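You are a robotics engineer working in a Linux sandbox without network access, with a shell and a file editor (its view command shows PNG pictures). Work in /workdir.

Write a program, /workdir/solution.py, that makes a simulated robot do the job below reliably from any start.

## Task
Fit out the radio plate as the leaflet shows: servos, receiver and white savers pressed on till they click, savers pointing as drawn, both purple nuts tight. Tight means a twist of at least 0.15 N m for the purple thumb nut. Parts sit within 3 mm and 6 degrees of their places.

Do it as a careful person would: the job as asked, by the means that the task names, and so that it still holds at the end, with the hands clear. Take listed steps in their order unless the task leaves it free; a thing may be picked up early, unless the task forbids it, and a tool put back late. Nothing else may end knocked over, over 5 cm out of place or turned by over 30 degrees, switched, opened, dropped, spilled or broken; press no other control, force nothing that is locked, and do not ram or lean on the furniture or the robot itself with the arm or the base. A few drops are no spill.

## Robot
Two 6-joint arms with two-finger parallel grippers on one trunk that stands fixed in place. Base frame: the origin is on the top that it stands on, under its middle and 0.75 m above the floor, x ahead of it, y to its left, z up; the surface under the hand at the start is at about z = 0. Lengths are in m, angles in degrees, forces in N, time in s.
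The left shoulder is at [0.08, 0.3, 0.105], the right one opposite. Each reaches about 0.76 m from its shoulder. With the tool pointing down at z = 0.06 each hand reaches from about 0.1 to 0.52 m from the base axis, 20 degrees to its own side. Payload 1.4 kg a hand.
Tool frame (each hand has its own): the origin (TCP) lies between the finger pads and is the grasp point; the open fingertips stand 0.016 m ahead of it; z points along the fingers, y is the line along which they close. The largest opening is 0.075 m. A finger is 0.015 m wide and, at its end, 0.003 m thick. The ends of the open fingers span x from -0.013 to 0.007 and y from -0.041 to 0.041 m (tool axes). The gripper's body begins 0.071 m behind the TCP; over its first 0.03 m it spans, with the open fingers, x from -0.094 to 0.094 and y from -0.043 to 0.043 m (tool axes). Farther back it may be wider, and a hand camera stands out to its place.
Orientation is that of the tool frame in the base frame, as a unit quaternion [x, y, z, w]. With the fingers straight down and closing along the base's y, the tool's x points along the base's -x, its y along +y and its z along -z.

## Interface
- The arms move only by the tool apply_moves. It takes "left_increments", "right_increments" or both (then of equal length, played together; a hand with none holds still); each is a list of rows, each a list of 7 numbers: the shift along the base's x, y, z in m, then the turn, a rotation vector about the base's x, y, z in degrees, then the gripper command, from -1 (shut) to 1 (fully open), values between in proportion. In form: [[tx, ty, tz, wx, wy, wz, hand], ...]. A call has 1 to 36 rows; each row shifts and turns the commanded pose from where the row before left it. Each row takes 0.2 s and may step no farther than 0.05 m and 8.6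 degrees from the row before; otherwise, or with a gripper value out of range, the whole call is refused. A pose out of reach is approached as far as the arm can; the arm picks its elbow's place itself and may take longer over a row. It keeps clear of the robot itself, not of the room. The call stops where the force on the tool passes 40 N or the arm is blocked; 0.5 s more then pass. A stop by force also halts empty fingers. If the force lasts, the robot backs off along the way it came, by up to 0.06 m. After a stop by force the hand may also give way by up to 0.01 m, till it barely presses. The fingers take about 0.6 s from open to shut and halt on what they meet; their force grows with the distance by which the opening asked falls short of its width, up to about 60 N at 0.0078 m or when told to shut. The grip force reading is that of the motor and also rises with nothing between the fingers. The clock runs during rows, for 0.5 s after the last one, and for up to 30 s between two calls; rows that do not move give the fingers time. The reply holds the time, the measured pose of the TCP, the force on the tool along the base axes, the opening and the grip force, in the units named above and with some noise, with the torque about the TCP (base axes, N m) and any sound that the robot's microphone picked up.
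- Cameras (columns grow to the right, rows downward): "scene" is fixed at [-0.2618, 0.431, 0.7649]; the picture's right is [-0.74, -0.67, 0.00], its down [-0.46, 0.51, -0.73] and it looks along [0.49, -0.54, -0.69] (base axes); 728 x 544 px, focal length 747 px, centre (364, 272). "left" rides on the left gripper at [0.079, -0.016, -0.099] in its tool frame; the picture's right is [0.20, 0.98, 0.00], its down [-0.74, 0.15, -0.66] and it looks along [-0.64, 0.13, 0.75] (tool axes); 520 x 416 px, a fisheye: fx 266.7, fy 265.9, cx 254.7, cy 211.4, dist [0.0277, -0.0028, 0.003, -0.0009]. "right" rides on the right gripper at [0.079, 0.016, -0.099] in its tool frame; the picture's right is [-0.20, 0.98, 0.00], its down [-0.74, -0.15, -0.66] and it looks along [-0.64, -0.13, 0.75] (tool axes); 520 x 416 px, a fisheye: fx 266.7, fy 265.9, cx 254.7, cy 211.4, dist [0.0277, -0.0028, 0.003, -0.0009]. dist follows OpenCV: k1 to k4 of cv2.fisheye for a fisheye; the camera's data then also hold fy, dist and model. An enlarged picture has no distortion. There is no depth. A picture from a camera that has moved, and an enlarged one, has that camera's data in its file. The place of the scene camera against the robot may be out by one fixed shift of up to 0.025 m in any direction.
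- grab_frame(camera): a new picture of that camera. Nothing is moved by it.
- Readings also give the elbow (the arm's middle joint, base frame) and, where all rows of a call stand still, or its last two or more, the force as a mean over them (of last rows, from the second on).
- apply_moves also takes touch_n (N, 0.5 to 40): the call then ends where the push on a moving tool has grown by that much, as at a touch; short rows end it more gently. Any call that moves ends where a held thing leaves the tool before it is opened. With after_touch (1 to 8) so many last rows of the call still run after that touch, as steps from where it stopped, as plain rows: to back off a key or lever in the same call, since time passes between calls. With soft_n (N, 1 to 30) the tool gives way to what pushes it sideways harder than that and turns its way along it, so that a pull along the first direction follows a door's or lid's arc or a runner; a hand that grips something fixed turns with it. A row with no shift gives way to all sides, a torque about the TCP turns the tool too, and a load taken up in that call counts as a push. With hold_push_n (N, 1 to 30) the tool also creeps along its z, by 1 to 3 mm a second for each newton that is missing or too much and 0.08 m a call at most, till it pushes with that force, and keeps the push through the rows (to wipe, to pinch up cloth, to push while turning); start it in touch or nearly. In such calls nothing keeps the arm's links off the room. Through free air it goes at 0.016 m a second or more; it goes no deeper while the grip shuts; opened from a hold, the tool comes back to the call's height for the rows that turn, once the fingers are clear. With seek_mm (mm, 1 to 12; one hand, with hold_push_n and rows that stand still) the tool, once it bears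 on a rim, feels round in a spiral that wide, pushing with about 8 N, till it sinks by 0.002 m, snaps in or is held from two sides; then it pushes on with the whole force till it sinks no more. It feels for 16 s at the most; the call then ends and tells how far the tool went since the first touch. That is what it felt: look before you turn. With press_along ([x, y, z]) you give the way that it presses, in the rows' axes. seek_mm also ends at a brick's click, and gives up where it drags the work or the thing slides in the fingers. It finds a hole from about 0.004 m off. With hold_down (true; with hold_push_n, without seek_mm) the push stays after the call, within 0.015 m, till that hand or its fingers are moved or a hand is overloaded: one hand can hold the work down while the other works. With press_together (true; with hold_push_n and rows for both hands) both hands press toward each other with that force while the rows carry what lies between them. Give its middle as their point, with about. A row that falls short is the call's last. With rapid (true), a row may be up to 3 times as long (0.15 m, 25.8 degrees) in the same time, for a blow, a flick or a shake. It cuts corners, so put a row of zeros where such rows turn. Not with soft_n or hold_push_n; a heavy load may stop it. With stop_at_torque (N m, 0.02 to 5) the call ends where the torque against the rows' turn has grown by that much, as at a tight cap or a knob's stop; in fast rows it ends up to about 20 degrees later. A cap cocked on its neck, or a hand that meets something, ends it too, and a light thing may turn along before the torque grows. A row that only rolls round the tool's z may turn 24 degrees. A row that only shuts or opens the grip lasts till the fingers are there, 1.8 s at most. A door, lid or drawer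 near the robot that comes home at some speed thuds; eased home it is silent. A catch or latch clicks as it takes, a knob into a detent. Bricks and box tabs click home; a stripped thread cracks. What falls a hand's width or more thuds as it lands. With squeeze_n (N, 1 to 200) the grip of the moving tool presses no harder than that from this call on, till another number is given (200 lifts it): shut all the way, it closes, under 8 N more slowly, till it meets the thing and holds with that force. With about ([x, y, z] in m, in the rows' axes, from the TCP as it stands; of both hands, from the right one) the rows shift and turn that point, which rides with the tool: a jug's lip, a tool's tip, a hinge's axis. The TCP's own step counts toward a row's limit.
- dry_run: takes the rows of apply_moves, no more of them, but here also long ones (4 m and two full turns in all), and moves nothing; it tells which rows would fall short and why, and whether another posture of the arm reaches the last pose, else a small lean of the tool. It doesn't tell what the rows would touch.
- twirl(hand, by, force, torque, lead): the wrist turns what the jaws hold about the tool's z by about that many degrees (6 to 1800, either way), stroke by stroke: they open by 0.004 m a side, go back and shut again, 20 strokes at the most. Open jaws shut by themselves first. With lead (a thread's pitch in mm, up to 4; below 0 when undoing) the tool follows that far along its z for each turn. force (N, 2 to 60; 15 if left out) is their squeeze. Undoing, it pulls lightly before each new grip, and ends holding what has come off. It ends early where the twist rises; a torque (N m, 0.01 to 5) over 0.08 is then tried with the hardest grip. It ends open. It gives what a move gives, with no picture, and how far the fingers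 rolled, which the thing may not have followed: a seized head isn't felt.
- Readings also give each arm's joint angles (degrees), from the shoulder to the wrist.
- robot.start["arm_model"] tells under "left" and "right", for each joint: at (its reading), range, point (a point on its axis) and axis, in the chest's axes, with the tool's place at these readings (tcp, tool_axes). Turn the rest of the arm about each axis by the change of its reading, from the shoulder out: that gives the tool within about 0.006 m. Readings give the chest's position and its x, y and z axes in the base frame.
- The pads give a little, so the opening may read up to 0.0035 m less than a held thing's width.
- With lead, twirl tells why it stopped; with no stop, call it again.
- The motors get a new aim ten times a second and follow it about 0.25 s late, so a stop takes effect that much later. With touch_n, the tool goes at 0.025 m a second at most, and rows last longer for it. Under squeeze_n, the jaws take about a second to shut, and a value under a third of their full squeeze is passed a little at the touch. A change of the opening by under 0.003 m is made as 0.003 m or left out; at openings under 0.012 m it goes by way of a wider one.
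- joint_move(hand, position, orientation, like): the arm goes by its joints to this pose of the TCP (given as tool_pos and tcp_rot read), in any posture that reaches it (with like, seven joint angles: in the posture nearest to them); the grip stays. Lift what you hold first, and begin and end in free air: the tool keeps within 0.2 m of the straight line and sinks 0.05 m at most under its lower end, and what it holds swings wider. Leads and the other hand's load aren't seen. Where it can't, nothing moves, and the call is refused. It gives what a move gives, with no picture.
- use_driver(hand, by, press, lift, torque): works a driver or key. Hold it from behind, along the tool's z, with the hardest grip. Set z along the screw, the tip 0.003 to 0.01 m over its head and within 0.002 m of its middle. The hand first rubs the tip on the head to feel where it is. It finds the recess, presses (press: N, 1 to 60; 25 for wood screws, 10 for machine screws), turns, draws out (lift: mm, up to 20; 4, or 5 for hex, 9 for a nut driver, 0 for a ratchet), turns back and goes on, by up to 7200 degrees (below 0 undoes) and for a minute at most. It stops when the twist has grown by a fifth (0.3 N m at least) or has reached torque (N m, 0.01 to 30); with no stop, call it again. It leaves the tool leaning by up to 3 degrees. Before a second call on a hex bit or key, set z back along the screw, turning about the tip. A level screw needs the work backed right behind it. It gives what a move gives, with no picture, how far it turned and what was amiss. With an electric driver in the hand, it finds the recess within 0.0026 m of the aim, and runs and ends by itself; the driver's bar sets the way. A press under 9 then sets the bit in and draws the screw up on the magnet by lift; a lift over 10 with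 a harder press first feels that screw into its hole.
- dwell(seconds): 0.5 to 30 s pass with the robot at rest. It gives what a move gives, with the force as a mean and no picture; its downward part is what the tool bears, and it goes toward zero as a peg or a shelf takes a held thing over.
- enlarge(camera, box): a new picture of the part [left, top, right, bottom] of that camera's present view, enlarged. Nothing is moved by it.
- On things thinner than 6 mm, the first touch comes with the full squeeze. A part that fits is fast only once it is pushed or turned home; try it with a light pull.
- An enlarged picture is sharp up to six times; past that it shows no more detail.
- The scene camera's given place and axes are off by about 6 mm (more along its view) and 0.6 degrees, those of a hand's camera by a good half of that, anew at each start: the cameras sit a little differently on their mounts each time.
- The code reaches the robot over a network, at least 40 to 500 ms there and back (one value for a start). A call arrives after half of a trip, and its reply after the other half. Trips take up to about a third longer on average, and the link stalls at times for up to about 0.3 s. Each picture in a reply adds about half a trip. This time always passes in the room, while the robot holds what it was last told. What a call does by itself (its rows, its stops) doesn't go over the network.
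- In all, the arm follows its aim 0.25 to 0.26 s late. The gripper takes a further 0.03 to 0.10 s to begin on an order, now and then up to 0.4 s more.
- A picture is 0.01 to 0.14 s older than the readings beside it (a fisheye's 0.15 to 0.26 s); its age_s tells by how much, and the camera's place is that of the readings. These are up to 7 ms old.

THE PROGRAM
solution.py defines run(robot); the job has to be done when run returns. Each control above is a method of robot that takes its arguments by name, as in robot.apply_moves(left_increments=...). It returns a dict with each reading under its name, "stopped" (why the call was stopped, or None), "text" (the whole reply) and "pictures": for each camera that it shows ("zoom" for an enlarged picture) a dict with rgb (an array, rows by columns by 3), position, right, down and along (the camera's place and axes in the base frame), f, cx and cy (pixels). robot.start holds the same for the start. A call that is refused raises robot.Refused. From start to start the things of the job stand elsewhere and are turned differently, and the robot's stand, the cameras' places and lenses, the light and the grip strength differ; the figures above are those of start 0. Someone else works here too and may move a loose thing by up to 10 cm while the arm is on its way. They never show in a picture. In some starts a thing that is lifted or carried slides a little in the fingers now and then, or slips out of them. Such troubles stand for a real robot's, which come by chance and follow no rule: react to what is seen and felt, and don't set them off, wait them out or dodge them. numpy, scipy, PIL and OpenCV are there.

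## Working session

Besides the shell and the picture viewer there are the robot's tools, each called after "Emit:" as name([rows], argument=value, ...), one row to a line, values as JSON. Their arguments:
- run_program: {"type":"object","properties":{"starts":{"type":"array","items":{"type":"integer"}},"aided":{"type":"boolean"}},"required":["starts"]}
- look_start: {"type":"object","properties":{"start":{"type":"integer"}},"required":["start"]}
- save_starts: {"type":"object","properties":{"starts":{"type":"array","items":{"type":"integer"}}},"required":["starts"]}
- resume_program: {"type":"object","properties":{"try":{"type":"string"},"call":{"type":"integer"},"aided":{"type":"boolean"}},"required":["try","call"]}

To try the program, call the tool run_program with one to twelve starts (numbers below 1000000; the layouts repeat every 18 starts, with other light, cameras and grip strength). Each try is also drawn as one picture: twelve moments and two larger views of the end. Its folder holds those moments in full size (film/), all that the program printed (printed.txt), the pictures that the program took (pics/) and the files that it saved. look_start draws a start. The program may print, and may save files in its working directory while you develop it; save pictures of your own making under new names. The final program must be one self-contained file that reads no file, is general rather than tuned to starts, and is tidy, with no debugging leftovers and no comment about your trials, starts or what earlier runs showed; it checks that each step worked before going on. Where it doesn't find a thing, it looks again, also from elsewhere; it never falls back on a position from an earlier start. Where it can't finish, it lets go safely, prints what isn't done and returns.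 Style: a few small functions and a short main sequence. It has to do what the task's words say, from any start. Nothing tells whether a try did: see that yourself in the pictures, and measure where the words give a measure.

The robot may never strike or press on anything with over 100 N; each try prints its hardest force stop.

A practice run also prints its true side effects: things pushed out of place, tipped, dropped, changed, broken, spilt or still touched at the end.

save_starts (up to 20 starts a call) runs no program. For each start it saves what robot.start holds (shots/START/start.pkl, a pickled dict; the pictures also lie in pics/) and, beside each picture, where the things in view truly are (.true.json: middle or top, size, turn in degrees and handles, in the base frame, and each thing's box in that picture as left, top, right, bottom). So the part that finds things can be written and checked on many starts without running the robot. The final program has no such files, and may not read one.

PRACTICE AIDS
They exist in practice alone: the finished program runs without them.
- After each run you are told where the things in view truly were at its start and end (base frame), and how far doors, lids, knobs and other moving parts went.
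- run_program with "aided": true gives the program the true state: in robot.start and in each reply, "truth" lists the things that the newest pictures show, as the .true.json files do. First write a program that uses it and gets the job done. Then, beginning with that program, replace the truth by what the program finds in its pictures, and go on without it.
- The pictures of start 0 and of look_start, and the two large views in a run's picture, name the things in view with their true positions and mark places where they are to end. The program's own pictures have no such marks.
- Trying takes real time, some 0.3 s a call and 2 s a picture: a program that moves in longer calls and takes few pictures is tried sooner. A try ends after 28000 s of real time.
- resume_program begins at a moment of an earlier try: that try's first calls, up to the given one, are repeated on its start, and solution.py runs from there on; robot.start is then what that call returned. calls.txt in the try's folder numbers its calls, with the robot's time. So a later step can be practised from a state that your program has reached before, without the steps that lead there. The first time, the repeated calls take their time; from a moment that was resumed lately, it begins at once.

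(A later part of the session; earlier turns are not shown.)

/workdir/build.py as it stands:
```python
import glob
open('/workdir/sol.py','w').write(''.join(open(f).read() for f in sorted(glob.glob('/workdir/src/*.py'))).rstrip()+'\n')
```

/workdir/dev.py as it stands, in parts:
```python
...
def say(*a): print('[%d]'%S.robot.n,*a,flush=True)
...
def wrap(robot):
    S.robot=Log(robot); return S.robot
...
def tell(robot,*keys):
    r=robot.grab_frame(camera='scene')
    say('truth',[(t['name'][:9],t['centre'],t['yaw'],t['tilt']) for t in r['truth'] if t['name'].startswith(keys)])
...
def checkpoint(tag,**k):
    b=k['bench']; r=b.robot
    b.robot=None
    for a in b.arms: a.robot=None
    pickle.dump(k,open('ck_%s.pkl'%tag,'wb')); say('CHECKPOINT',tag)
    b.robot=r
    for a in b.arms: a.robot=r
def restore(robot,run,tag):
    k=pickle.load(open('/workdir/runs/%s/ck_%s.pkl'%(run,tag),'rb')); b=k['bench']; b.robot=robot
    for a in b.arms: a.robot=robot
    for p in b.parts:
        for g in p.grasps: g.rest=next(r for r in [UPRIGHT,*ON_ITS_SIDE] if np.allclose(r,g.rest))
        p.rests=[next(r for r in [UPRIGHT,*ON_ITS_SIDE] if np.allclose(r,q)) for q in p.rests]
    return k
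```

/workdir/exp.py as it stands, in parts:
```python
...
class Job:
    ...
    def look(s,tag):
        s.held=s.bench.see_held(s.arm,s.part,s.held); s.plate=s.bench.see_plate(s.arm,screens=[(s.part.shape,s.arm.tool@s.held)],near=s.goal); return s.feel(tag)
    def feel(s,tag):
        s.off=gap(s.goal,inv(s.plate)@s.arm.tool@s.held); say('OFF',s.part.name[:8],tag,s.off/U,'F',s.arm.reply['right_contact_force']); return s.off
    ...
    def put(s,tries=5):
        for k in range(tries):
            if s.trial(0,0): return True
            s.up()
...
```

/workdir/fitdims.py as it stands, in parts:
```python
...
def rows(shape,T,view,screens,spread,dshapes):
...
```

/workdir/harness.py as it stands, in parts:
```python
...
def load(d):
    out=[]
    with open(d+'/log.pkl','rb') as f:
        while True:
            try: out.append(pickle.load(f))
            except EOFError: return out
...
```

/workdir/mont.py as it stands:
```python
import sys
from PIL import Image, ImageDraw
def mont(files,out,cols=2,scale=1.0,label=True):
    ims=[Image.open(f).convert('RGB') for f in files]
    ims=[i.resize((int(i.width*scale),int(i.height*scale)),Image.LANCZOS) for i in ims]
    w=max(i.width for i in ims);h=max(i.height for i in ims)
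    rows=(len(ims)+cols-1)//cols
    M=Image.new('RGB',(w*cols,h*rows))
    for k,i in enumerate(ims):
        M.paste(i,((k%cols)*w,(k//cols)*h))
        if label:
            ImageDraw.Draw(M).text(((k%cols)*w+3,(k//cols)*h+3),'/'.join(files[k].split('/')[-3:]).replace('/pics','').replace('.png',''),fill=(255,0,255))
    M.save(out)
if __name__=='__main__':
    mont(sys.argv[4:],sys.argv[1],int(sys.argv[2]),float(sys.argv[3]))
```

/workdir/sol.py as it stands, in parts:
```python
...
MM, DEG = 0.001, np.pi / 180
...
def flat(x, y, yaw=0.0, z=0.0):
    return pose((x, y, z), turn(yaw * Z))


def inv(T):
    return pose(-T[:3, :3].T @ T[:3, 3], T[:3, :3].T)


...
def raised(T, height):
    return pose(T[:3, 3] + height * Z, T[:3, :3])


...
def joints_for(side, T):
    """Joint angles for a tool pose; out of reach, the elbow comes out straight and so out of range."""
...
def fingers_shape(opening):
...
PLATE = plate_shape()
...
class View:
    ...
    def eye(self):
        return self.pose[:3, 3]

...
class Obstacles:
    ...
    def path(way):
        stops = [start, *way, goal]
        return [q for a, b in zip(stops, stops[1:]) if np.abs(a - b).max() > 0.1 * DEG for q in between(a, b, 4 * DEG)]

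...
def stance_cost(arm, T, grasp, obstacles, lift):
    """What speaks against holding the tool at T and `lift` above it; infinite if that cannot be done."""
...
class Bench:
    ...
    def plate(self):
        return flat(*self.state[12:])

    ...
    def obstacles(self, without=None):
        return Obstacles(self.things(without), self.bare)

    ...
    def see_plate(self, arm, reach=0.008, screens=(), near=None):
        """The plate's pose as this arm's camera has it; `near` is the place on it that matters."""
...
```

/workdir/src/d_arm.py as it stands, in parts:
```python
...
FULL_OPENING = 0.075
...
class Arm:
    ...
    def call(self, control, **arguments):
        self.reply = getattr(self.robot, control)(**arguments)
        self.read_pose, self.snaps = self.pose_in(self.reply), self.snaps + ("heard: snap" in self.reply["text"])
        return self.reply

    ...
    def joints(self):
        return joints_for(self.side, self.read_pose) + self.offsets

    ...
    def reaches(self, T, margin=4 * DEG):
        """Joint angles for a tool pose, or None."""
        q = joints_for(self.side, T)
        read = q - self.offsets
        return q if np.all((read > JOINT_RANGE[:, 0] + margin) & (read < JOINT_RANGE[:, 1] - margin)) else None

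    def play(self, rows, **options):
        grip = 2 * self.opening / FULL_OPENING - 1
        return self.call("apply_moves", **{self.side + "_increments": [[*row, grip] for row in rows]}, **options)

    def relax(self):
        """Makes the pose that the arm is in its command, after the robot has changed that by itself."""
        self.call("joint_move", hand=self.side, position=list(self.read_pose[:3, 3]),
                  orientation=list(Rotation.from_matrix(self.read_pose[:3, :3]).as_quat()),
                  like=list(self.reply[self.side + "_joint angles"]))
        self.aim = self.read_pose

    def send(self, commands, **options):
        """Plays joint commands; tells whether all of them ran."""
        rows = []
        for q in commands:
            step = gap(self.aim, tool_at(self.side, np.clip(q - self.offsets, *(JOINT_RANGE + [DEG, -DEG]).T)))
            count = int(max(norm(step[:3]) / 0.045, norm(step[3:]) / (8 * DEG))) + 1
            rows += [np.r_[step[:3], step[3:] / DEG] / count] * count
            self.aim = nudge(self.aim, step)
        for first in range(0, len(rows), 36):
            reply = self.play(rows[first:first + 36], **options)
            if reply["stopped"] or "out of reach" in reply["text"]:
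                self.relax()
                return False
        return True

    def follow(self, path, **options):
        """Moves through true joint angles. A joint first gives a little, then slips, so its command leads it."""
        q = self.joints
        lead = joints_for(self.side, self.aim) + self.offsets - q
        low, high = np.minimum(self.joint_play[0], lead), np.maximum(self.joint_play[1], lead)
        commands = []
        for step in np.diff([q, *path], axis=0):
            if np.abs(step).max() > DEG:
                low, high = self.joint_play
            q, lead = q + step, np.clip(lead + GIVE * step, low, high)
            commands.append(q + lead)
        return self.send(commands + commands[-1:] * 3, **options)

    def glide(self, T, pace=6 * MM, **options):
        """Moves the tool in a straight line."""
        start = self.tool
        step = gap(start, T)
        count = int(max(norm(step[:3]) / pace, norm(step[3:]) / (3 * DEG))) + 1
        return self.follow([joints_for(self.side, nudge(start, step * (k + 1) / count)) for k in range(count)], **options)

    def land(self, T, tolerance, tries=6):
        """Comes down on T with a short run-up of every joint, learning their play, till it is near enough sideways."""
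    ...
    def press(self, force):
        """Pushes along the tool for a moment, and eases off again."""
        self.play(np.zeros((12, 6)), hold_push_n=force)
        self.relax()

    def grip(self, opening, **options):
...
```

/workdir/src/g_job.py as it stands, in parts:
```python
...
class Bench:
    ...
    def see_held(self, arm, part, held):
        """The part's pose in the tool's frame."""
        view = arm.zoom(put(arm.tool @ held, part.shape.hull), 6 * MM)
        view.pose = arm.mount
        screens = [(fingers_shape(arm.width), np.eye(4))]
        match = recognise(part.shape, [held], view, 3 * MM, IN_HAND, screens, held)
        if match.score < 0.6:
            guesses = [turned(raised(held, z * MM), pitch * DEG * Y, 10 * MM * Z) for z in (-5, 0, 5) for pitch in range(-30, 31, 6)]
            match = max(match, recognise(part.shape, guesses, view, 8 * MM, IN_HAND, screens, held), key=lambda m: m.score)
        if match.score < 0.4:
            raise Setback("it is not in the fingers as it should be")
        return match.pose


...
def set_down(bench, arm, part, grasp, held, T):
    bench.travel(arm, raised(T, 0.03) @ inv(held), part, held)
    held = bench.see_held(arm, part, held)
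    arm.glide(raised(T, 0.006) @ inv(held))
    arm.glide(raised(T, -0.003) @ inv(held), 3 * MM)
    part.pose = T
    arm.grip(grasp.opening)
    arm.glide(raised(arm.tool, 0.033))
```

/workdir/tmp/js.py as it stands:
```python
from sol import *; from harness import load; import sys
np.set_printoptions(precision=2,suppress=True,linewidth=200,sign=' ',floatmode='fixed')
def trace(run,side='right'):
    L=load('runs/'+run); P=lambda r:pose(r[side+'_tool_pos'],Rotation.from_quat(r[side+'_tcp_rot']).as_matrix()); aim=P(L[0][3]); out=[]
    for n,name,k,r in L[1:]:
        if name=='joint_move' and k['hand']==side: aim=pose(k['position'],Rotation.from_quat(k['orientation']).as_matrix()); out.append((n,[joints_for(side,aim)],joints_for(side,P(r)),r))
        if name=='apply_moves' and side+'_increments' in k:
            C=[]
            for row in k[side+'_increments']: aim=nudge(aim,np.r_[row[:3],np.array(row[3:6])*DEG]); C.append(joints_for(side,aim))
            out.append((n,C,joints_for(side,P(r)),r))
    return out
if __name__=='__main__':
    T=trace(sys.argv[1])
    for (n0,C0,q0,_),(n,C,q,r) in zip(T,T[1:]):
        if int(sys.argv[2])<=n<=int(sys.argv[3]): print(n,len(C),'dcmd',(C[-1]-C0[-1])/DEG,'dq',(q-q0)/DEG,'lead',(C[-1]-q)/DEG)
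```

```bash
cd /workdir; ./py tmp/js.py 021_start12 75 106 | cut -c1-170; python3 - <<'E'
from harness import *
for n,name,k,r in load('runs/021_start12'):
    if 75<=n<=82 and 'right_tool_pos' in r: print(n,name,r['right_tool_pos'],r['right_width'],r['right_contact_force'],np.delete(r['right_joint angles'],2))
E
grep -E '^\[(6[6-9]|7[0-9]|8[0-9])\]' runs/021_start12/printed.txt | cut -c1-150; python3 mont.py tmp/a.png 4 0.9 runs/021_start12/ov/00{68,74,76,8[3-9]}_*.jpg 2>&1 | tail -1; ls runs/021_start12/ov | tr '\n' ' ' | cut -c 300-700
```

```text
75 36 dcmd [-73.53 -54.86  60.86   6.31  -5.72 138.35] dq [-73.00 -55.88  58.80   8.39  -3.34 137.27] lead [-0.16 -1.13  1.23 -1.63 -1.92  1.73]
76 7 dcmd [-14.38  -6.09  15.35  -4.71 -10.13  15.14] dq [-14.17  -6.54  15.90  -5.86 -10.54  15.67] lead [-0.38 -0.68  0.68 -0.48 -1.51  1.20]
78 8 dcmd [ 0.03  8.45  4.19 -9.89 -0.01  0.07] dq [-0.15  8.21  3.97 -9.64 -0.10  0.57] lead [-0.20 -0.43  0.90 -0.73 -1.42  0.69]
79 5 dcmd [ 0.80  2.73  1.41 -4.15 -0.00  0.01] dq [ 0.04  1.79  0.51 -1.15 -0.35 -0.17] lead [ 0.55  0.50  1.80 -3.74 -1.08  0.87]
80 3 dcmd [ 0.00  0.00  0.00  0.00  0.00  0.00] dq [-0.02 -0.93  0.03  0.94 -0.87  0.03] lead [ 0.58  1.43  1.78 -4.68 -0.21  0.84]
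81 9 dcmd [ -0.21 -10.64  -8.38  18.99   0.00  -0.39] dq [-0.07 -8.16 -7.49 16.58 -0.02  0.15] lead [ 0.44 -1.05  0.89 -2.27 -0.18  0.29]
82 32 dcmd [ 44.28  22.82 -35.83  13.25  51.68 -48.25] dq [ 45.10  22.08 -36.40  13.03  52.43 -46.25] lead [-0.38 -0.31  1.46 -2.06 -0.94 -1.71]
84 11 dcmd [ 0.23  3.52  3.45 -4.13 -0.02  2.74] dq [-0.55  1.71  3.57 -3.92 -0.62  1.29] lead [ 0.40  1.50  1.35 -2.27 -0.33 -0.26]
85 11 dcmd [-0.14  0.06  0.36 -0.36 -0.36 -0.36] dq [-0.43 -0.05  0.30 -0.26 -0.59 -0.55] lead [ 0.69  1.62  1.41 -2.38 -0.10 -0.07]
86 11 dcmd [ 0.12  0.09  0.25 -0.36 -0.20 -0.35] dq [ 0.17  0.41 -0.04 -0.52 -0.05 -0.45] lead [ 0.64  1.30  1.71 -2.22 -0.25  0.03]
87 11 dcmd [ 0.02 -0.15  0.28 -0.32 -0.01 -0.08] dq [ 0.13 -0.51  0.54 -0.19 -0.07  0.24] lead [ 0.53  1.66  1.44 -2.35 -0.19 -0.28]
88 11 dcmd [-0.06  0.15 -0.05 -0.00 -0.00 -0.13] dq [-0.16  0.47 -0.19 -0.06 -0.08 -0.42] lead [ 0.63  1.34  1.59 -2.29 -0.11  0.01]
89 11 dcmd [ 0.04 -0.13  0.07  0.00  0.00  0.03] dq [ 0.04 -0.28  0.17 -0.10  0.09  0.20] lead [ 0.62  1.49  1.48 -2.19 -0.20 -0.16]
90 8 dcmd [ 0.02  1.09  2.41 -4.14 -0.60 -0.41] dq [ 0.12  1.31  2.30 -3.87 -0.01 -0.02] lead [ 0.52  1.28  1.60 -2.46 -0.78 -0.55]
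91 3 dcmd [ 0.00  0.00  0.00  0.00  0.00  0.00] dq [-0.02  0.00  0.07 -0.07  0.00 -0.02] lead [ 0.54  1.27  1.52 -2.39 -0.78 -0.53]
92 9 dcmd [ 0.00 -4.69 -7.93 10.57  0.22  0.10] dq [ 0.33 -2.93 -6.37  8.83  0.07  0.08] lead [ 0.22 -0.48 -0.04 -0.65 -0.63 -0.51]
94 20 dcmd [ 47.11  15.56 -15.68   4.16  -0.51  23.85] dq [ 47.51  13.69 -17.03   5.94  -0.05  23.96] lead [-0.18  1.39  1.31 -2.43 -1.09 -0.61]
97 11 dcmd [ 0.23  0.15  1.90 -3.20  0.63 -0.02] dq [-0.17  0.05  1.75 -3.24 -0.04 -0.04] lead [ 0.22  1.48  1.46 -2.39 -0.42 -0.59]
98 11 dcmd [-0.23 -0.10  0.07 -0.00  0.00  0.00] dq [-0.16  0.06  0.17 -0.08  0.22 -0.04] lead [ 0.15  1.32  1.36 -2.31 -0.64 -0.54]
99 11 dcmd [-0.13 -0.13 -0.01 -0.00  0.00  0.00] dq [-0.11 -0.05 -0.20  0.25  0.00  0.02] lead [ 0.12  1.24  1.55 -2.56 -0.64 -0.57]
100 11 dcmd [-0.07 -0.10  0.01 -0.00  0.00  0.00] dq [-0.15 -0.16  0.50 -0.26 -0.35 -0.05] lead [ 0.20  1.29  1.06 -2.30 -0.29 -0.52]
101 11 dcmd [ 0.02 -0.01 -0.19  0.00  0.00 -0.00] dq [ 0.06 -0.24 -0.34  0.05  0.22 -0.04] lead [ 0.17  1.52  1.21 -2.35 -0.51 -0.47]
102 11 dcmd [-0.01  0.14  0.01  0.00 -0.00 -0.00] dq [ 0.14  0.48 -0.13  0.06 -0.03  0.13] lead [ 0.02  1.18  1.35 -2.41 -0.48 -0.61]
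105 10 dcmd [ 0.00  0.49  1.70 -2.04 -0.00 -0.00] dq [ 0.04  0.05  0.54 -0.65  0.10  0.04] lead [-0.03  1.62  2.52 -3.80 -0.58 -0.65]
75 apply_moves [0.2622, -0.2491, 0.0974] 0.0529 [2.5, -1.5, 1.7] [-28.4 -25.3 146.1  53.7  49.2  75.3]
76 apply_moves [0.2492, -0.2601, 0.0736] 0.0529 [0.8, -0.6, 0.0] [-42.4 -32.  162.1  47.6  38.7  91.3]
78 apply_moves [0.2485, -0.2597, 0.0462] 0.0529 [-0.2, -0.5, 1.7] [-42.6 -23.6 166.   38.1  38.6  91.7]
79 apply_moves [0.2474, -0.258, 0.0426] 0.0529 [-6.6, -0.4, 15.9] [-42.7 -22.  166.6  37.1  38.3  91.5]
80 apply_moves [0.2471, -0.2564, 0.0464] 0.0605 [0.0, -0.3, -0.5] [-42.7 -22.8 166.5  38.   37.4  91.5]
81 apply_moves [0.2478, -0.2572, 0.0877] 0.0702 [0.3, -0.2, -2.3] [-42.7 -31.  159.1  54.5  37.4  91.7]
82 apply_moves [0.2497, -0.2602, 0.0828] 0.0362 [3.6, 1.2, 0.5] [  2.4  -8.9 122.7  67.5  89.8  45.5]
[68] see_loose score 0.78/378 [12.3  1.   1.3  0.  -0.  -1.2] 1.0s
[71] PICK [-1.  -0.3  0.3 -0.   0.3 -0.2] [1.2, -0.6, 1.6]
[74] see_held score 0.79/374 [-1.7  0.1  1.9  0.1 -0.5 -0.8] 0.9s
[74] WIDTH red servo 0.0529
[77] see_held score 0.80/374 [ 0.1  0.  -0.2  0.  -0.   0. ] 1.0s
[80]   >> apply_moves stopped in row 1 (right hand): the force on the tool passed its limit at 40 N (the readings are from after the stop); the comman
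[83] see_loose score 0.65/386 [-0.2 -1.2 -1.2  0.   0.  -2. ] 0.9s
FileNotFoundError: [Errno 2] No such file or directory: 'runs/021_start12/ov/0076_*.jpg'
 0050_see_held.jpg 0051_see_plate.jpg 0053_see_held.jpg 0054_see_plate.jpg 0057_see_held.jpg 0058_see_plate.jpg 0061_see_held.jpg 0062_see_plate.jpg 0068_see_loose.jpg 0074_see_held.jpg 0077_see_held.jpg 0083_see_loose.jpg 0093_see_held.jpg 0095_see_held.jpg 0096_see_plate.jpg 0103_see_held.jpg 0104_see_plate.jpg 0106_see_held.jpg 0107_see_plate.jpg 0115_see_held.jpg 0116_see_plate.jpg 0118_see_hel
```

```bash
cd /workdir; python3 - <<'E'
s=open('src/d_arm.py').read()
old=s[s.index("    def play(self"):s.index("    def relax(self")]
new='''    def play(self, rows, **options):
        """Plays rows of steps; tells whether all of them ran."""
        grip = 2 * self.opening / FULL_OPENING - 1
        reply = self.call("apply_moves", **{self.side + "_increments": [[*row, grip] for row in rows]}, **options)
        complete = not reply["stopped"] and "out of reach" not in reply["text"]
        if not complete or "hold_push_n" in options:
            self.relax()
        return complete

'''
s=s.replace(old,new)
old=s[s.index("        for first in range(0, len(rows), 36):"):s.index("    def follow(self")]
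s=s.replace(old,'''        return all(self.play(rows[first:first + 36], **options) for first in range(0, len(rows), 36))

''')
s=s.replace('''hold_push_n=force)
        self.relax()
''','''hold_push_n=force)
''')
open('src/d_arm.py','w').write(s)
s=open('src/g_job.py').read()
s=s.replace("screens = [(fingers_shape(arm.width), np.eye(4))]","screens = [(fingers_shape(arm.width), np.eye(4)), (PLATE, inv(arm.tool) @ self.plate)]")
s=s.replace('''    arm.glide(raised(T, 0.006) @ inv(held))
    arm.glide(raised(T, -0.003) @ inv(held), 3 * MM)
''','''    arm.land(raised(T, 0.005) @ inv(held), 3 * MM)
    arm.glide(raised(T, -0.002) @ inv(held), 2 * MM)
    arm.relax()
''')
open('src/g_job.py','w').write(s)
E
python3 build.py; sed -n '286,290p' runs/021_start12/calls.txt | cut -c1-120; cat > solution.py <<'E'
import sys; sys.path.insert(0,'/workdir')
from exp import *
def run(robot):
    robot=wrap(robot); k=restore(robot,'021_start12','purple'); bench,j=k['bench'],k['j']; arm=j.arm; arm.relax()
    j.put(); arm.press(4); j.look('rest')
    for i in range(7):
        r=arm.call('twirl',hand='right',by=360,lead=1.0,force=15,torque=0.25); say(r['right_moment'],r['right_width'],r['right_joint angles'],r['t']); arm.relax()
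        j.feel('twirled'); tell(robot,'purple','radio')
E
```

```text
286 492.4 s apply_moves
287 492.4 s enlarge
288 492.5 s enlarge
289 495.4 s apply_moves
290 498.1 s apply_moves
```

Emit:
resume_program(try="021_start12", call=288, aided=true)

```text
start 12: the program ran to its end; ended at 1010 s after 41 calls; force stops 1, the hardest at 40 N; side effects: none; picture: runs/022_start12/film.png
truly, at the start (base frame, m): radio plate middle [0.187, -0.089, 0.045], turned -114.0 degrees; orange battery pack middle [0.329, -0.06, 0.015], turned 92.0 degrees; yellow battery bar middle [0.343, -0.348, 0.004], turned -99.0 degrees; blue servo middle [0.325, -0.135, 0.01], turned 28.0 degrees; white servo saver middle [0.42, -0.322, 0.006], turned 78.0 degrees; red servo middle [0.32, 0.078, 0.01], turned 41.0 degrees; white servo saver middle [0.182, 0.067, 0.006], turned -138.0 degrees; green receiver middle [0.36, -0.235, 0.009], turned 0.0 degrees; purple thumb nut middle [0.338, 0.006, 0.008], turned 51.0 degrees; purple thumb nut middle [0.489, -0.354, 0.008], turned 131.0 degrees; intake trumpet middle [0.409, 0.273, 0.021], turned -90.0 degrees; intake trumpet middle [0.405, 0.325, 0.021], turned -90.0 degrees; intake trumpet middle [0.405, 0.221, 0.021], turned -90.0 degrees; brass thumb nut middle [0.47, 0.31, 0.008], turned -90.0 degrees; cylinder head middle [0.324, 0.25, 0.017], turned -90.0 degrees; brass thumb nut middle [0.47, 0.245, 0.008], turned -90.0 degrees
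truly, at the end (base frame, m): radio plate middle [0.186, -0.09, 0.045], turned -115.0 degrees; orange battery pack middle [0.159, -0.15, 0.058], turned -115.0 degrees; yellow battery bar middle [0.158, -0.15, 0.076], turned -115.0 degrees; blue servo middle [0.217, -0.023, 0.038], turned -115.0 degrees; white servo saver middle [0.42, -0.322, 0.006], turned 78.0 degrees; red servo middle [0.199, -0.063, 0.038], turned -115.0 degrees; white servo saver middle [0.182, 0.067, 0.006], turned -138.0 degrees; green receiver middle [0.181, -0.103, 0.052], turned -115.0 degrees; purple thumb nut middle [0.191, -0.165, 0.087], turned -9.0 degrees; purple thumb nut middle [0.489, -0.354, 0.008], turned 131.0 degrees; intake trumpet middle [0.409, 0.273, 0.021], turned -90.0 degrees; intake trumpet middle [0.405, 0.325, 0.021], turned -90.0 degrees; intake trumpet middle [0.405, 0.221, 0.021], turned -90.0 degrees; brass thumb nut middle [0.47, 0.31, 0.008], turned -90.0 degrees; cylinder head middle [0.324, 0.25, 0.017], turned -90.0 degrees; brass thumb nut middle [0.47, 0.245, 0.008], turned -90.0 degrees
6.   1.1 -0.9 -0.1] F [-0.1, 0.2, 1.1]
[23] truth [('radio pla', [0.187, -0.089, 0.045], -114.0, 0), ('purple th', [0.192, -0.164, 0.091], -16.0, 0), ('purple th', [0.489, -0.354, 0.008], 131.0, 0)]
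[24]   >> twirl fingers rolled: 360.0 | strokes: 4
[24] [0.03, 0.0, 0.05] 0.0751 [48.7, -7.6, 0.0, 116.2, 73.8, 89.0, -22.8] 646.0
[25] OFF purple n twirled [ 2.1 -1.1  5.7  1.6 -1.2  2.6] F [-0.5, 0.9, 0.2]
[26] truth [('radio pla', [0.187, -0.089, 0.045], -114.0, 0), ('purple th', [0.192, -0.164, 0.091], -9.0, 0), ('purple th', [0.489, -0.354, 0.008], 131.0, 0)]
[27]   >> twirl fingers rolled: 360.0 | strokes: 5
[27] [0.02, 0.02, 0.07] 0.0751 [49.1, -7.7, 0.0, 117.1, 73.3, 90.1, -20.9] 713.2
[28] OFF purple n twirled [ 4.4 -0.7  2.8  2.5 -1.6  1. ] F [0.2, 0.3, 0.7]
[29] truth [('radio pla', [0.187, -0.089, 0.045], -114.0, 0), ('purple th', [0.192, -0.164, 0.09], 7.0, 0), ('purple th', [0.489, -0.354, 0.008], 131.0, 0)]
[30]   >> twirl fingers rolled: 360.0 | strokes: 4
[30] [-0.02, -0.02, 0.03] 0.0751 [50.5, -7.6, 0.0, 117.5, 72.8, 90.7, -24.1] 771.2
[31] OFF purple n twirled [ 3.1 -0.5  1.3  3.1 -1.8  5.5] F [0.4, -0.4, 0.1]
[32] truth [('radio pla', [0.187, -0.09, 0.045], -114.0, 0), ('purple th', [0.192, -0.164, 0.089], 13.0, 0), ('purple th', [0.489, -0.354, 0.008], 131.0, 0)]
[33]   >> twirl fingers rolled: 310.0 | strokes: 5
[33] [0.01, 0.0, 0.06] 0.0748 [37.3, -20.0, 0.0, 126.3, 75.4, 92.5, 105.6] 834.7
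[34] OFF purple n twirled [  -3.1   -3.2   -1.3    4.8    3.7 -137.4] F [0.3, -0.1, 0.0]
[35] truth [('radio pla', [0.187, -0.09, 0.045], -114.0, 0), ('purple th', [0.191, -0.164, 0.088], 20.0, 0), ('purple th', [0.489, -0.354, 0.008], 131.0, 0)]
[36]   >> twirl fingers rolled: 130.0 | strokes: 3
[36] [-0.03, -0.01, 0.22] 0.0751 [36.6, -24.1, 0.0, 129.6, 75.5, 93.5, 114.7] 904.9
[37] OFF purple n twirled [   7.5    0.9   -4.1    5.     6.1 -147. ] F [-0.6, 0.7, 0.0]
[38] truth [('radio pla', [0.187, -0.09, 0.045], -114.0, 0), ('purple th', [0.191, -0.164, 0.088], -118.0, 0), ('purple th', [0.489, -0.354, 0.008], 131.0, 0)]
[39]   >> twirl fingers rolled: 214.0 | strokes: 5 | stopped: the twist at the wrist rose to the torque asked for
[39] [0.0, -0.02, 0.07] 0.0751 [48.2, -9.5, 0.0, 119.1, 71.9, 92.5, -4.6] 1009.0
[40] OFF purple n twirled [ 10.1  -2.9  -0.2   5.3  -0.9 -16.4] F [-0.2, -0.6, 0.3]
[41] truth [('radio pla', [0.186, -0.09, 0.045], -115.0, 0), ('purple th', [0.191, -0.165, 0.087], -9.0, 0), ('purple th', [0.489, -0.354, 0.008], 131.0, 0)]
```

```bash
cd /workdir; grep -v see_ runs/022_*/printed.txt | cut -c1-330
```

```text
[6] OFF purple n aim 0 0 [ 2.   0.7 14.4  0.1  0.  -0.4] F [1.0, -1.0, 0.9]
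[9] OFF purple n    down [ 2.4  0.5 11.2  0.1 -0.4 -0.2] F [1.8, 0.8, 10.7]
[13] OFF purple n aim 0 0 [ 0.5  0.1 13.2  0.1 -0.1  0.2] F [1.1, -1.3, 1.0]
[16] OFF purple n    down [ 0.  -0.2  5.9  0.2 -0.5  0. ] F [-0.3, 1.3, 5.7]
[20] OFF purple n rest [ 0.7 -0.3  6.1  0.5 -0.5 -0. ] F [0.2, 0.6, 1.1]
[21]   >> twirl fingers rolled: 360.0 | strokes: 5
[21] [0.02, -0.02, 0.04] 0.0751 [47.8, -8.0, 0.0, 116.4, 73.9, 88.5, -21.1] 587.8
[22] OFF purple n twirled [ 4.3 -1.2  6.   1.1 -0.9 -0.1] F [-0.1, 0.2, 1.1]
[23] truth [('radio pla', [0.187, -0.089, 0.045], -114.0, 0), ('purple th', [0.192, -0.164, 0.091], -16.0, 0), ('purple th', [0.489, -0.354, 0.008], 131.0, 0)]
[24]   >> twirl fingers rolled: 360.0 | strokes: 4
[24] [0.03, 0.0, 0.05] 0.0751 [48.7, -7.6, 0.0, 116.2, 73.8, 89.0, -22.8] 646.0
[25] OFF purple n twirled [ 2.1 -1.1  5.7  1.6 -1.2  2.6] F [-0.5, 0.9, 0.2]
[26] truth [('radio pla', [0.187, -0.089, 0.045], -114.0, 0), ('purple th', [0.192, -0.164, 0.091], -9.0, 0), ('purple th', [0.489, -0.354, 0.008], 131.0, 0)]
[27]   >> twirl fingers rolled: 360.0 | strokes: 5
[27] [0.02, 0.02, 0.07] 0.0751 [49.1, -7.7, 0.0, 117.1, 73.3, 90.1, -20.9] 713.2
[28] OFF purple n twirled [ 4.4 -0.7  2.8  2.5 -1.6  1. ] F [0.2, 0.3, 0.7]
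[29] truth [('radio pla', [0.187, -0.089, 0.045], -114.0, 0), ('purple th', [0.192, -0.164, 0.09], 7.0, 0), ('purple th', [0.489, -0.354, 0.008], 131.0, 0)]
[30]   >> twirl fingers rolled: 360.0 | strokes: 4
[30] [-0.02, -0.02, 0.03] 0.0751 [50.5, -7.6, 0.0, 117.5, 72.8, 90.7, -24.1] 771.2
[31] OFF purple n twirled [ 3.1 -0.5  1.3  3.1 -1.8  5.5] F [0.4, -0.4, 0.1]
[32] truth [('radio pla', [0.187, -0.09, 0.045], -114.0, 0), ('purple th', [0.192, -0.164, 0.089], 13.0, 0), ('purple th', [0.489, -0.354, 0.008], 131.0, 0)]
[33]   >> twirl fingers rolled: 310.0 | strokes: 5
[33] [0.01, 0.0, 0.06] 0.0748 [37.3, -20.0, 0.0, 126.3, 75.4, 92.5, 105.6] 834.7
[34] OFF purple n twirled [  -3.1   -3.2   -1.3    4.8    3.7 -137.4] F [0.3, -0.1, 0.0]
[35] truth [('radio pla', [0.187, -0.09, 0.045], -114.0, 0), ('purple th', [0.191, -0.164, 0.088], 20.0, 0), ('purple th', [0.489, -0.354, 0.008], 131.0, 0)]
[36]   >> twirl fingers rolled: 130.0 | strokes: 3
[36] [-0.03, -0.01, 0.22] 0.0751 [36.6, -24.1, 0.0, 129.6, 75.5, 93.5, 114.7] 904.9
[37] OFF purple n twirled [   7.5    0.9   -4.1    5.     6.1 -147. ] F [-0.6, 0.7, 0.0]
[38] truth [('radio pla', [0.187, -0.09, 0.045], -114.0, 0), ('purple th', [0.191, -0.164, 0.088], -118.0, 0), ('purple th', [0.489, -0.354, 0.008], 131.0, 0)]
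[39]   >> twirl fingers rolled: 214.0 | strokes: 5 | stopped: the twist at the wrist rose to the torque asked for
[39] [0.0, -0.02, 0.07] 0.0751 [48.2, -9.5, 0.0, 119.1, 71.9, 92.5, -4.6] 1009.0
[40] OFF purple n twirled [ 10.1  -2.9  -0.2   5.3  -0.9 -16.4] F [-0.2, -0.6, 0.3]
[41] truth [('radio pla', [0.186, -0.09, 0.045], -115.0, 0), ('purple th', [0.191, -0.165, 0.087], -9.0, 0), ('purple th', [0.489, -0.354, 0.008], 131.0, 0)]
```

```bash
cd /workdir; cat > solution.py <<'E'
import sys; sys.path.insert(0,'/workdir')
from exp import *
def run(robot):
    robot=wrap(robot); k=restore(robot,'021_start12','purple'); bench,j=k['bench'],k['j']; arm=j.arm; arm.relax()
    j.put(); arm.relax(); part=j.part; part.place=j.goal; obstacles=bench.obstacles(part)
    def hold(a,z=1.5): return bench.plate@j.goal@flat(0,0,-a*DEG,z*MM)@j.grasp.pose
    ok=[a for a in range(-240,241,7) if np.isfinite(stance_cost(arm,hold(a),j.grasp,obstacles,.012)) and abs(arm.reaches(hold(a))[5])<102*DEG and abs(arm.reaches(hold(a))[5]-arm.joints[5]-a*DEG)<1]
    say(ok, [round(arm.reaches(hold(a))[5]/DEG) for a in ok[::5]])
    def st(tag): r=arm.reply; say(tag,'M',r['right_moment'],'F',r['right_contact_force'],r['right_width'],r['right_finger_force'],'j6 %.1f'%r['right_joint angles'][6],r['t'])
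    arm.follow([joints_for('right',hold(a,4)) for a in ok if a>0]); st('first'); total=ok[-1]
    for i in range(16):
        arm.grip(.038); arm.follow([joints_for('right',hold(a)) for a in ok[::-1]]); 
        bench.see_plate(arm,near=j.goal); arm.land(hold(ok[0]),1.5*MM,3); arm.grip(0,squeeze_n=14); st('grip')
        done=not arm.follow([joints_for('right',hold(a)) for a in ok],stop_at_torque=.12); st('stroke'); total+=ok[-1]-ok[0]
        if i%3==2 or done: tell(robot,'purple','radio')
        if done: break
    say('total',total); checkpoint('seated',bench=bench,j=j,ok=ok)
E
```

```text
(no output)
```

Emit:
resume_program(try="021_start12", call=288, aided=true)

```text
start 12: the program ran to its end; ended at 629 s after 46 calls; force stops 0; side effects: radio nut is still touched; picture: runs/023_start12/film.png
truly, at the start (base frame, m): radio plate middle [0.187, -0.089, 0.045], turned -114.0 degrees; orange battery pack middle [0.329, -0.06, 0.015], turned 92.0 degrees; yellow battery bar middle [0.343, -0.348, 0.004], turned -99.0 degrees; blue servo middle [0.325, -0.135, 0.01], turned 28.0 degrees; white servo saver middle [0.42, -0.322, 0.006], turned 78.0 degrees; red servo middle [0.32, 0.078, 0.01], turned 41.0 degrees; white servo saver middle [0.182, 0.067, 0.006], turned -138.0 degrees; green receiver middle [0.36, -0.235, 0.009], turned 0.0 degrees; purple thumb nut middle [0.338, 0.006, 0.008], turned 51.0 degrees; purple thumb nut middle [0.489, -0.354, 0.008], turned 131.0 degrees; intake trumpet middle [0.409, 0.273, 0.021], turned -90.0 degrees; intake trumpet middle [0.405, 0.325, 0.021], turned -90.0 degrees; intake trumpet middle [0.405, 0.221, 0.021], turned -90.0 degrees; brass thumb nut middle [0.47, 0.31, 0.008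], turned -90.0 degrees; cylinder head middle [0.324, 0.25, 0.017], turned -90.0 degrees; brass thumb nut middle [0.47, 0.245, 0.008], turned -90.0 degrees
truly, at the end (base frame, m): radio plate middle [0.187, -0.089, 0.045], turned -114.0 degrees; orange battery pack middle [0.161, -0.15, 0.058], turned -114.0 degrees; yellow battery bar middle [0.161, -0.149, 0.076], turned -114.0 degrees; blue servo middle [0.217, -0.021, 0.038], turned -114.0 degrees; white servo saver middle [0.42, -0.322, 0.006], turned 78.0 degrees; red servo middle [0.199, -0.062, 0.038], turned -114.0 degrees; white servo saver middle [0.182, 0.067, 0.006], turned -138.0 degrees; green receiver middle [0.182, -0.102, 0.052], turned -114.0 degrees; purple thumb nut middle [0.193, -0.164, 0.09], turned 59.0 degrees; purple thumb nut middle [0.489, -0.354, 0.008], turned 131.0 degrees; intake trumpet middle [0.409, 0.273, 0.021], turned -90.0 degrees; intake trumpet middle [0.405, 0.325, 0.021], turned -90.0 degrees; intake trumpet middle [0.405, 0.221, 0.021], turned -90.0 degrees; brass thumb nut middle [0.47, 0.31, 0.008], turned -90.0 degrees; cylinder head middle [0.324, 0.25, 0.017], turned -90.0 degrees; brass thumb nut middle [0.47, 0.245, 0.008], turned -90.0 degrees
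  0.3,  0. ]), array([ 197.7,  -89.9, -114.4]), array([-0.2,  0.2, -0.3, -1.5,  1.9,  3.4])) 1.0s
[10] OFF purple n    down [ 0.7 -0.3  6.   0.4 -0.4 -0.8] F [-2.1, 0.4, 5.0]
[11] [-86, -79, -72, -65, -58, -51, -44, -37, -30, -23, -16, -9, -2, 5, 12, 19, 26, 33, 40, 47, 54, 61, 68, 75, 82, 89, 96, 103, 110, 117, 124, 131] [-95, -62, -31, -2, 26, 57, 89]
[12] first M [-0.22, 0.19, 0.05] F [2.0, 3.4, 2.3] 0.0235 54.4 j6 93.0 513.2
[15] see_plate score 0.62/217 (array([-1.3, -0.9, -0.3,  0.3,  0.5,  0.2]), array([ 197.7,  -89.9, -114.4]), array([-0.2,  0.2, -0.3, -1.5,  1.9,  3.4])) 1.1s
[17] grip M [0.03, 0.03, 0.07] F [-0.5, -0.6, 3.8] 0.0246 11.8 j6 -98.7 527.2
[18] stroke M [0.04, -0.05, 0.06] F [2.0, 2.6, -3.5] 0.0243 10.7 j6 92.4 535.1
[21] see_plate score 0.63/223 (array([-0.2, -1. ,  0.4,  0.2,  0.1,  0.2]), array([ 197.6,  -89.9, -114.4]), array([-0.2,  0.2, -0.3, -1.5,  1.9,  3.4])) 1.4s
[23] grip M [0.02, 0.07, 0.08] F [0.0, 0.1, 3.1] 0.0243 14.8 j6 -98.8 549.3
[24] stroke M [-0.04, -0.04, 0.1] F [2.6, 2.9, -1.9] 0.0243 14.7 j6 92.4 560.9
[27] see_plate score 0.62/223 (array([-0.6, -0.9, -0.1,  0.3,  0.2,  0.2]), array([ 197.6,  -89.9, -114.3]), array([-0.2,  0.2, -0.3, -1.5,  1.9,  3.4])) 1.8s
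[29] grip M [0.03, 0.05, -0.03] F [-0.5, 0.0, 4.5] 0.0243 14.9 j6 -98.8 574.8
[30] stroke M [-0.01, -0.13, 0.13] F [1.2, 1.4, -2.2] 0.0243 14.2 j6 92.6 586.0
[31] truth [('radio pla', [0.187, -0.089, 0.045], -114.0, 0), ('purple th', [0.193, -0.164, 0.091], -80.0, 0), ('purple th', [0.489, -0.354, 0.008], 131.0, 0)]
[34] see_plate score 0.62/225 (array([-0.6, -1.2,  0.2,  0.2,  0.2,  0.3]), array([ 197.5,  -89.9, -114.3]), array([-0.2,  0.2, -0.3, -1.5,  1.9,  3.4])) 1.0s
[37] grip M [0.03, 0.04, 0.02] F [1.4, 0.7, 6.1] 0.0243 14.3 j6 -98.8 603.0
[38] stroke M [-0.01, -0.12, 0.06] F [1.8, 1.8, -0.7] 0.0243 13.8 j6 92.7 612.5
[41] see_plate score 0.62/224 (array([-0.6, -0.9,  0.3,  0.2,  0.2,  0.3]), array([ 197.5,  -89.9, -114.3]), array([-0.2,  0.2, -0.3, -1.5,  1.9,  3.4])) 1.0s
[43] grip M [0.0, 0.08, -0.02] F [0.2, -0.6, 3.1] 0.024 15.6 j6 -98.3 626.5
[44]   >> apply_moves stopped in row 4 (right hand): the torque grew by the amount asked; the commanded pose is now the measured one
[45] stroke M [0.11, -0.06, 0.01] F [-0.4, 0.0, -0.8] 0.024 15.5 j6 -95.3 628.6
[46] truth [('radio pla', [0.187, -0.089, 0.045], -114.0, 0), ('purple th', [0.193, -0.164, 0.09], 59.0, 0), ('purple th', [0.489, -0.354, 0.008], 131.0, 0)]
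[46] total 1216
[46] CHECKPOINT seated
```

```bash
cd /workdir; grep -v see_ runs/023_*/printed.txt | cut -c1-200 | head -n -8
```

```text
[7] OFF purple n aim 0 0 [ 1.6  0.4 13.9  0.1 -0.  -0.6] F [0.1, -1.6, 1.1]
[10] OFF purple n    down [ 0.7 -0.3  6.   0.4 -0.4 -0.8] F [-2.1, 0.4, 5.0]
[11] [-86, -79, -72, -65, -58, -51, -44, -37, -30, -23, -16, -9, -2, 5, 12, 19, 26, 33, 40, 47, 54, 61, 68, 75, 82, 89, 96, 103, 110, 117, 124, 131] [-95, -62, -31, -2, 26, 57, 89]
[12] first M [-0.22, 0.19, 0.05] F [2.0, 3.4, 2.3] 0.0235 54.4 j6 93.0 513.2
[17] grip M [0.03, 0.03, 0.07] F [-0.5, -0.6, 3.8] 0.0246 11.8 j6 -98.7 527.2
[18] stroke M [0.04, -0.05, 0.06] F [2.0, 2.6, -3.5] 0.0243 10.7 j6 92.4 535.1
[23] grip M [0.02, 0.07, 0.08] F [0.0, 0.1, 3.1] 0.0243 14.8 j6 -98.8 549.3
[24] stroke M [-0.04, -0.04, 0.1] F [2.6, 2.9, -1.9] 0.0243 14.7 j6 92.4 560.9
[29] grip M [0.03, 0.05, -0.03] F [-0.5, 0.0, 4.5] 0.0243 14.9 j6 -98.8 574.8
[30] stroke M [-0.01, -0.13, 0.13] F [1.2, 1.4, -2.2] 0.0243 14.2 j6 92.6 586.0
[31] truth [('radio pla', [0.187, -0.089, 0.045], -114.0, 0), ('purple th', [0.193, -0.164, 0.091], -80.0, 0), ('purple th', [0.489, -0.354, 0.008], 131.0, 0)]
```

```bash
cd /workdir; tail -1 runs/023_start12/calls.txt; cat > solution.py <<'E'
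import sys; sys.path.insert(0,'/workdir')
from exp import *
def run(robot):
    robot=wrap(robot); k=restore(robot,'023_start12','seated'); bench,j,ok=k['bench'],k['j'],k['ok']; arm=j.arm
    def hold(a,z=1.5): return bench.plate@j.goal@flat(0,0,-a*DEG,z*MM)@j.grasp.pose
    def st(tag): r=arm.reply; say(tag,'M',r['right_moment'][2],'F',r['right_contact_force'],r['right_width'],r['right_finger_force'],'j6 %.1f'%r['right_joint angles'][6],'lead %.1f'%(gap(arm.read_pose,arm.aim)[5]/DEG))
    for i in range(9):
        done=not arm.follow([joints_for('right',hold(a)) for a in ok],stop_at_torque=.25); st('stroke')
        if done: tell(robot,'purple','radio')
        arm.grip(.038); arm.follow([joints_for('right',hold(a)) for a in ok[::-1] if joints_for('right',hold(a))[5]<arm.joints[5]] or [arm.joints]); 
        arm.land(hold(ok[0]),1.5*MM,3); arm.grip(0,squeeze_n=14)
        if done: break
    arm.grip(0,squeeze_n=200); st('hard'); checkpoint('tight',bench=bench,j=j,ok=ok); tell(robot,'purple','radio')
    for i in range(14):
        arm.play([[0,0,0,0,0,-1]]*3+[[0]*6]*3); st('step')
        if i%2: tell(robot,'purple','radio')
E
```

```text
334 628.6 s grab_frame
```

Emit:
resume_program(try="023_start12", call=334, aided=true)

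```text
start 12: the program ran to its end; ended at 849 s after 70 calls; force stops 0; side effects: radio nut is still touched; picture: runs/024_start12/film.png
truly, at the start (base frame, m): radio plate middle [0.187, -0.089, 0.045], turned -114.0 degrees; orange battery pack middle [0.329, -0.06, 0.015], turned 92.0 degrees; yellow battery bar middle [0.343, -0.348, 0.004], turned -99.0 degrees; blue servo middle [0.325, -0.135, 0.01], turned 28.0 degrees; white servo saver middle [0.42, -0.322, 0.006], turned 78.0 degrees; red servo middle [0.32, 0.078, 0.01], turned 41.0 degrees; white servo saver middle [0.182, 0.067, 0.006], turned -138.0 degrees; green receiver middle [0.36, -0.235, 0.009], turned 0.0 degrees; purple thumb nut middle [0.338, 0.006, 0.008], turned 51.0 degrees; purple thumb nut middle [0.489, -0.354, 0.008], turned 131.0 degrees; intake trumpet middle [0.409, 0.273, 0.021], turned -90.0 degrees; intake trumpet middle [0.405, 0.325, 0.021], turned -90.0 degrees; intake trumpet middle [0.405, 0.221, 0.021], turned -90.0 degrees; brass thumb nut middle [0.47, 0.31, 0.008], turned -90.0 degrees; cylinder head middle [0.324, 0.25, 0.017], turned -90.0 degrees; brass thumb nut middle [0.47, 0.245, 0.008], turned -90.0 degrees
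truly, at the end (base frame, m): radio plate middle [0.187, -0.089, 0.045], turned -114.0 degrees; orange battery pack middle [0.161, -0.15, 0.057], turned -114.0 degrees; yellow battery bar middle [0.161, -0.149, 0.079], turned -113.0 degrees; blue servo middle [0.217, -0.021, 0.038], turned -114.0 degrees; red servo middle [0.2, -0.062, 0.038], turned -114.0 degrees; white servo saver middle [0.182, 0.067, 0.006], turned -138.0 degrees; green receiver middle [0.182, -0.102, 0.052], turned -114.0 degrees; purple thumb nut middle [0.193, -0.164, 0.087], turned -165.0 degrees; purple thumb nut middle [0.489, -0.354, 0.008], turned 131.0 degrees; intake trumpet middle [0.409, 0.273, 0.021], turned -90.0 degrees; intake trumpet middle [0.405, 0.325, 0.021], turned -90.0 degrees; intake trumpet middle [0.405, 0.221, 0.021], turned -90.0 degrees; brass thumb nut middle [0.47, 0.31, 0.008], turned -90.0 degrees; cylinder head middle [0.324, 0.25, 0.017], turned -90.0 degrees; brass thumb nut middle [0.47, 0.245, 0.008], turned -90.0 degrees; intake trumpet middle [0.409, 0.169, 0.021], turned -90.0 degrees
F [-0.3, -0.3, 0.9] 0.0 7.7 j6 80.0 lead 0.0
[43] truth [('radio pla', [0.187, -0.089, 0.045], -114.0, 0), ('purple th', [0.193, -0.164, 0.087], -130.0, 0), ('purple th', [0.489, -0.354, 0.008], 131.0, 0)]
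[48] hard M 0.0 F [0.5, 1.2, 4.5] 0.024 54.2 j6 -99.0 lead -0.4
[48] CHECKPOINT tight
[49] truth [('radio pla', [0.187, -0.089, 0.045], -114.0, 0), ('purple th', [0.193, -0.164, 0.087], -130.0, 0), ('purple th', [0.489, -0.354, 0.008], 131.0, 0)]
[50] step M 0.27 F [0.3, -0.2, 3.3] 0.024 53.3 j6 -98.0 lead 0.6
[51] step M 0.35 F [0.4, -1.6, 5.0] 0.024 53.4 j6 -95.6 lead 3.0
[52] truth [('radio pla', [0.187, -0.089, 0.045], -114.0, 0), ('purple th', [0.193, -0.164, 0.087], -133.0, 0), ('purple th', [0.489, -0.354, 0.008], 131.0, 0)]
[53] step M 0.34 F [0.2, -0.2, 3.1] 0.024 53.7 j6 -92.7 lead 5.8
[54] step M 0.4 F [1.0, -1.7, 2.7] 0.024 53.8 j6 -89.6 lead 9.1
[55] truth [('radio pla', [0.187, -0.089, 0.045], -114.0, 0), ('purple th', [0.193, -0.164, 0.087], -139.0, 0), ('purple th', [0.489, -0.354, 0.008], 131.0, 0)]
[56] step M 0.35 F [-0.7, -2.0, 5.2] 0.024 53.8 j6 -87.1 lead 11.6
[57] step M 0.39 F [-0.8, 0.5, 3.0] 0.024 53.8 j6 -84.3 lead 14.3
[58] truth [('radio pla', [0.187, -0.089, 0.045], -114.0, 0), ('purple th', [0.193, -0.164, 0.087], -143.0, 0), ('purple th', [0.489, -0.354, 0.008], 131.0, 0)]
[59] step M 0.35 F [-0.8, -0.5, 3.3] 0.024 53.9 j6 -81.3 lead 17.4
[60] step M 0.22 F [-0.8, 1.9, 4.4] 0.024 53.6 j6 -78.1 lead 20.6
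[61] truth [('radio pla', [0.187, -0.089, 0.045], -114.0, 0), ('purple th', [0.193, -0.164, 0.087], -149.0, 0), ('purple th', [0.489, -0.354, 0.008], 131.0, 0)]
[62] step M 0.31 F [-1.5, 0.5, 3.6] 0.024 53.8 j6 -75.7 lead 23.2
[63] step M 0.25 F [-1.8, -0.2, 3.9] 0.024 53.2 j6 -72.1 lead 27.0
[64] truth [('radio pla', [0.187, -0.089, 0.045], -114.0, 0), ('purple th', [0.193, -0.164, 0.087], -155.0, 0), ('purple th', [0.489, -0.354, 0.008], 131.0, 0)]
[65] step M 0.26 F [0.1, 0.1, 3.8] 0.024 53.1 j6 -69.5 lead 29.8
[66] step M 0.29 F [0.3, 0.4, 4.1] 0.024 53.1 j6 -67.3 lead 32.4
[67] truth [('radio pla', [0.187, -0.089, 0.045], -114.0, 0), ('purple th', [0.193, -0.164, 0.087], -161.0, 0), ('purple th', [0.489, -0.354, 0.008], 131.0, 0)]
[68] step M 0.35 F [-0.3, 0.3, 4.7] 0.024 53.4 j6 -65.3 lead 34.6
[69] step M 0.44 F [-1.4, 0.8, 3.1] 0.024 53.9 j6 -63.0 lead 37.3
[70] truth [('radio pla', [0.187, -0.089, 0.045], -114.0, 0), ('purple th', [0.193, -0.164, 0.087], -165.0, 0), ('purple th', [0.489, -0.354, 0.008], 131.0, 0)]
```

```bash
cd /workdir; grep -v see_ runs/024_*/printed.txt | cut -c1-150 | head -n -14
```

```text
[1] stroke M 0.06 F [1.7, 1.1, -1.4] 0.024 15.2 j6 93.6 lead -0.7
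[6] stroke M 0.05 F [1.7, 1.6, -1.3] 0.024 13.8 j6 92.9 lead -0.5
[11] stroke M 0.08 F [1.9, 2.5, -0.8] 0.024 14.5 j6 92.9 lead -0.5
[16] stroke M 0.08 F [2.2, 2.2, -1.9] 0.0246 9.0 j6 92.7 lead -0.6
[21] stroke M 0.11 F [2.7, 2.1, -3.5] 0.0246 10.7 j6 93.1 lead -0.5
[26] stroke M 0.23 F [1.7, 1.7, -1.8] 0.024 15.0 j6 91.6 lead -1.7
[31] stroke M 0.12 F [1.6, 2.2, 0.5] 0.024 13.5 j6 92.3 lead -1.2
[36] stroke M 0.07 F [1.0, 2.1, 1.2] 0.024 14.5 j6 92.5 lead -0.9
[41]   >> apply_moves stopped in row 31 (right hand): the held thing left the tool; the commanded pose is now the measured one
[42] stroke M -0.03 F [-0.3, -0.3, 0.9] 0.0 7.7 j6 80.0 lead 0.0
[43] truth [('radio pla', [0.187, -0.089, 0.045], -114.0, 0), ('purple th', [0.193, -0.164, 0.087], -130.0, 0), ('purple th', [0.489, -0.354, 0.008], 
[48] hard M 0.0 F [0.5, 1.2, 4.5] 0.024 54.2 j6 -99.0 lead -0.4
[48] CHECKPOINT tight
[49] truth [('radio pla', [0.187, -0.089, 0.045], -114.0, 0), ('purple th', [0.193, -0.164, 0.087], -130.0, 0), ('purple th', [0.489, -0.354, 0.008], 
[50] step M 0.27 F [0.3, -0.2, 3.3] 0.024 53.3 j6 -98.0 lead 0.6
[51] step M 0.35 F [0.4, -1.6, 5.0] 0.024 53.4 j6 -95.6 lead 3.0
[52] truth [('radio pla', [0.187, -0.089, 0.045], -114.0, 0), ('purple th', [0.193, -0.164, 0.087], -133.0, 0), ('purple th', [0.489, -0.354, 0.008], 
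[53] step M 0.34 F [0.2, -0.2, 3.1] 0.024 53.7 j6 -92.7 lead 5.8
[54] step M 0.4 F [1.0, -1.7, 2.7] 0.024 53.8 j6 -89.6 lead 9.1
[55] truth [('radio pla', [0.187, -0.089, 0.045], -114.0, 0), ('purple th', [0.193, -0.164, 0.087], -139.0, 0), ('purple th', [0.489, -0.354, 0.008], 
[56] step M 0.35 F [-0.7, -2.0, 5.2] 0.024 53.8 j6 -87.1 lead 11.6
```

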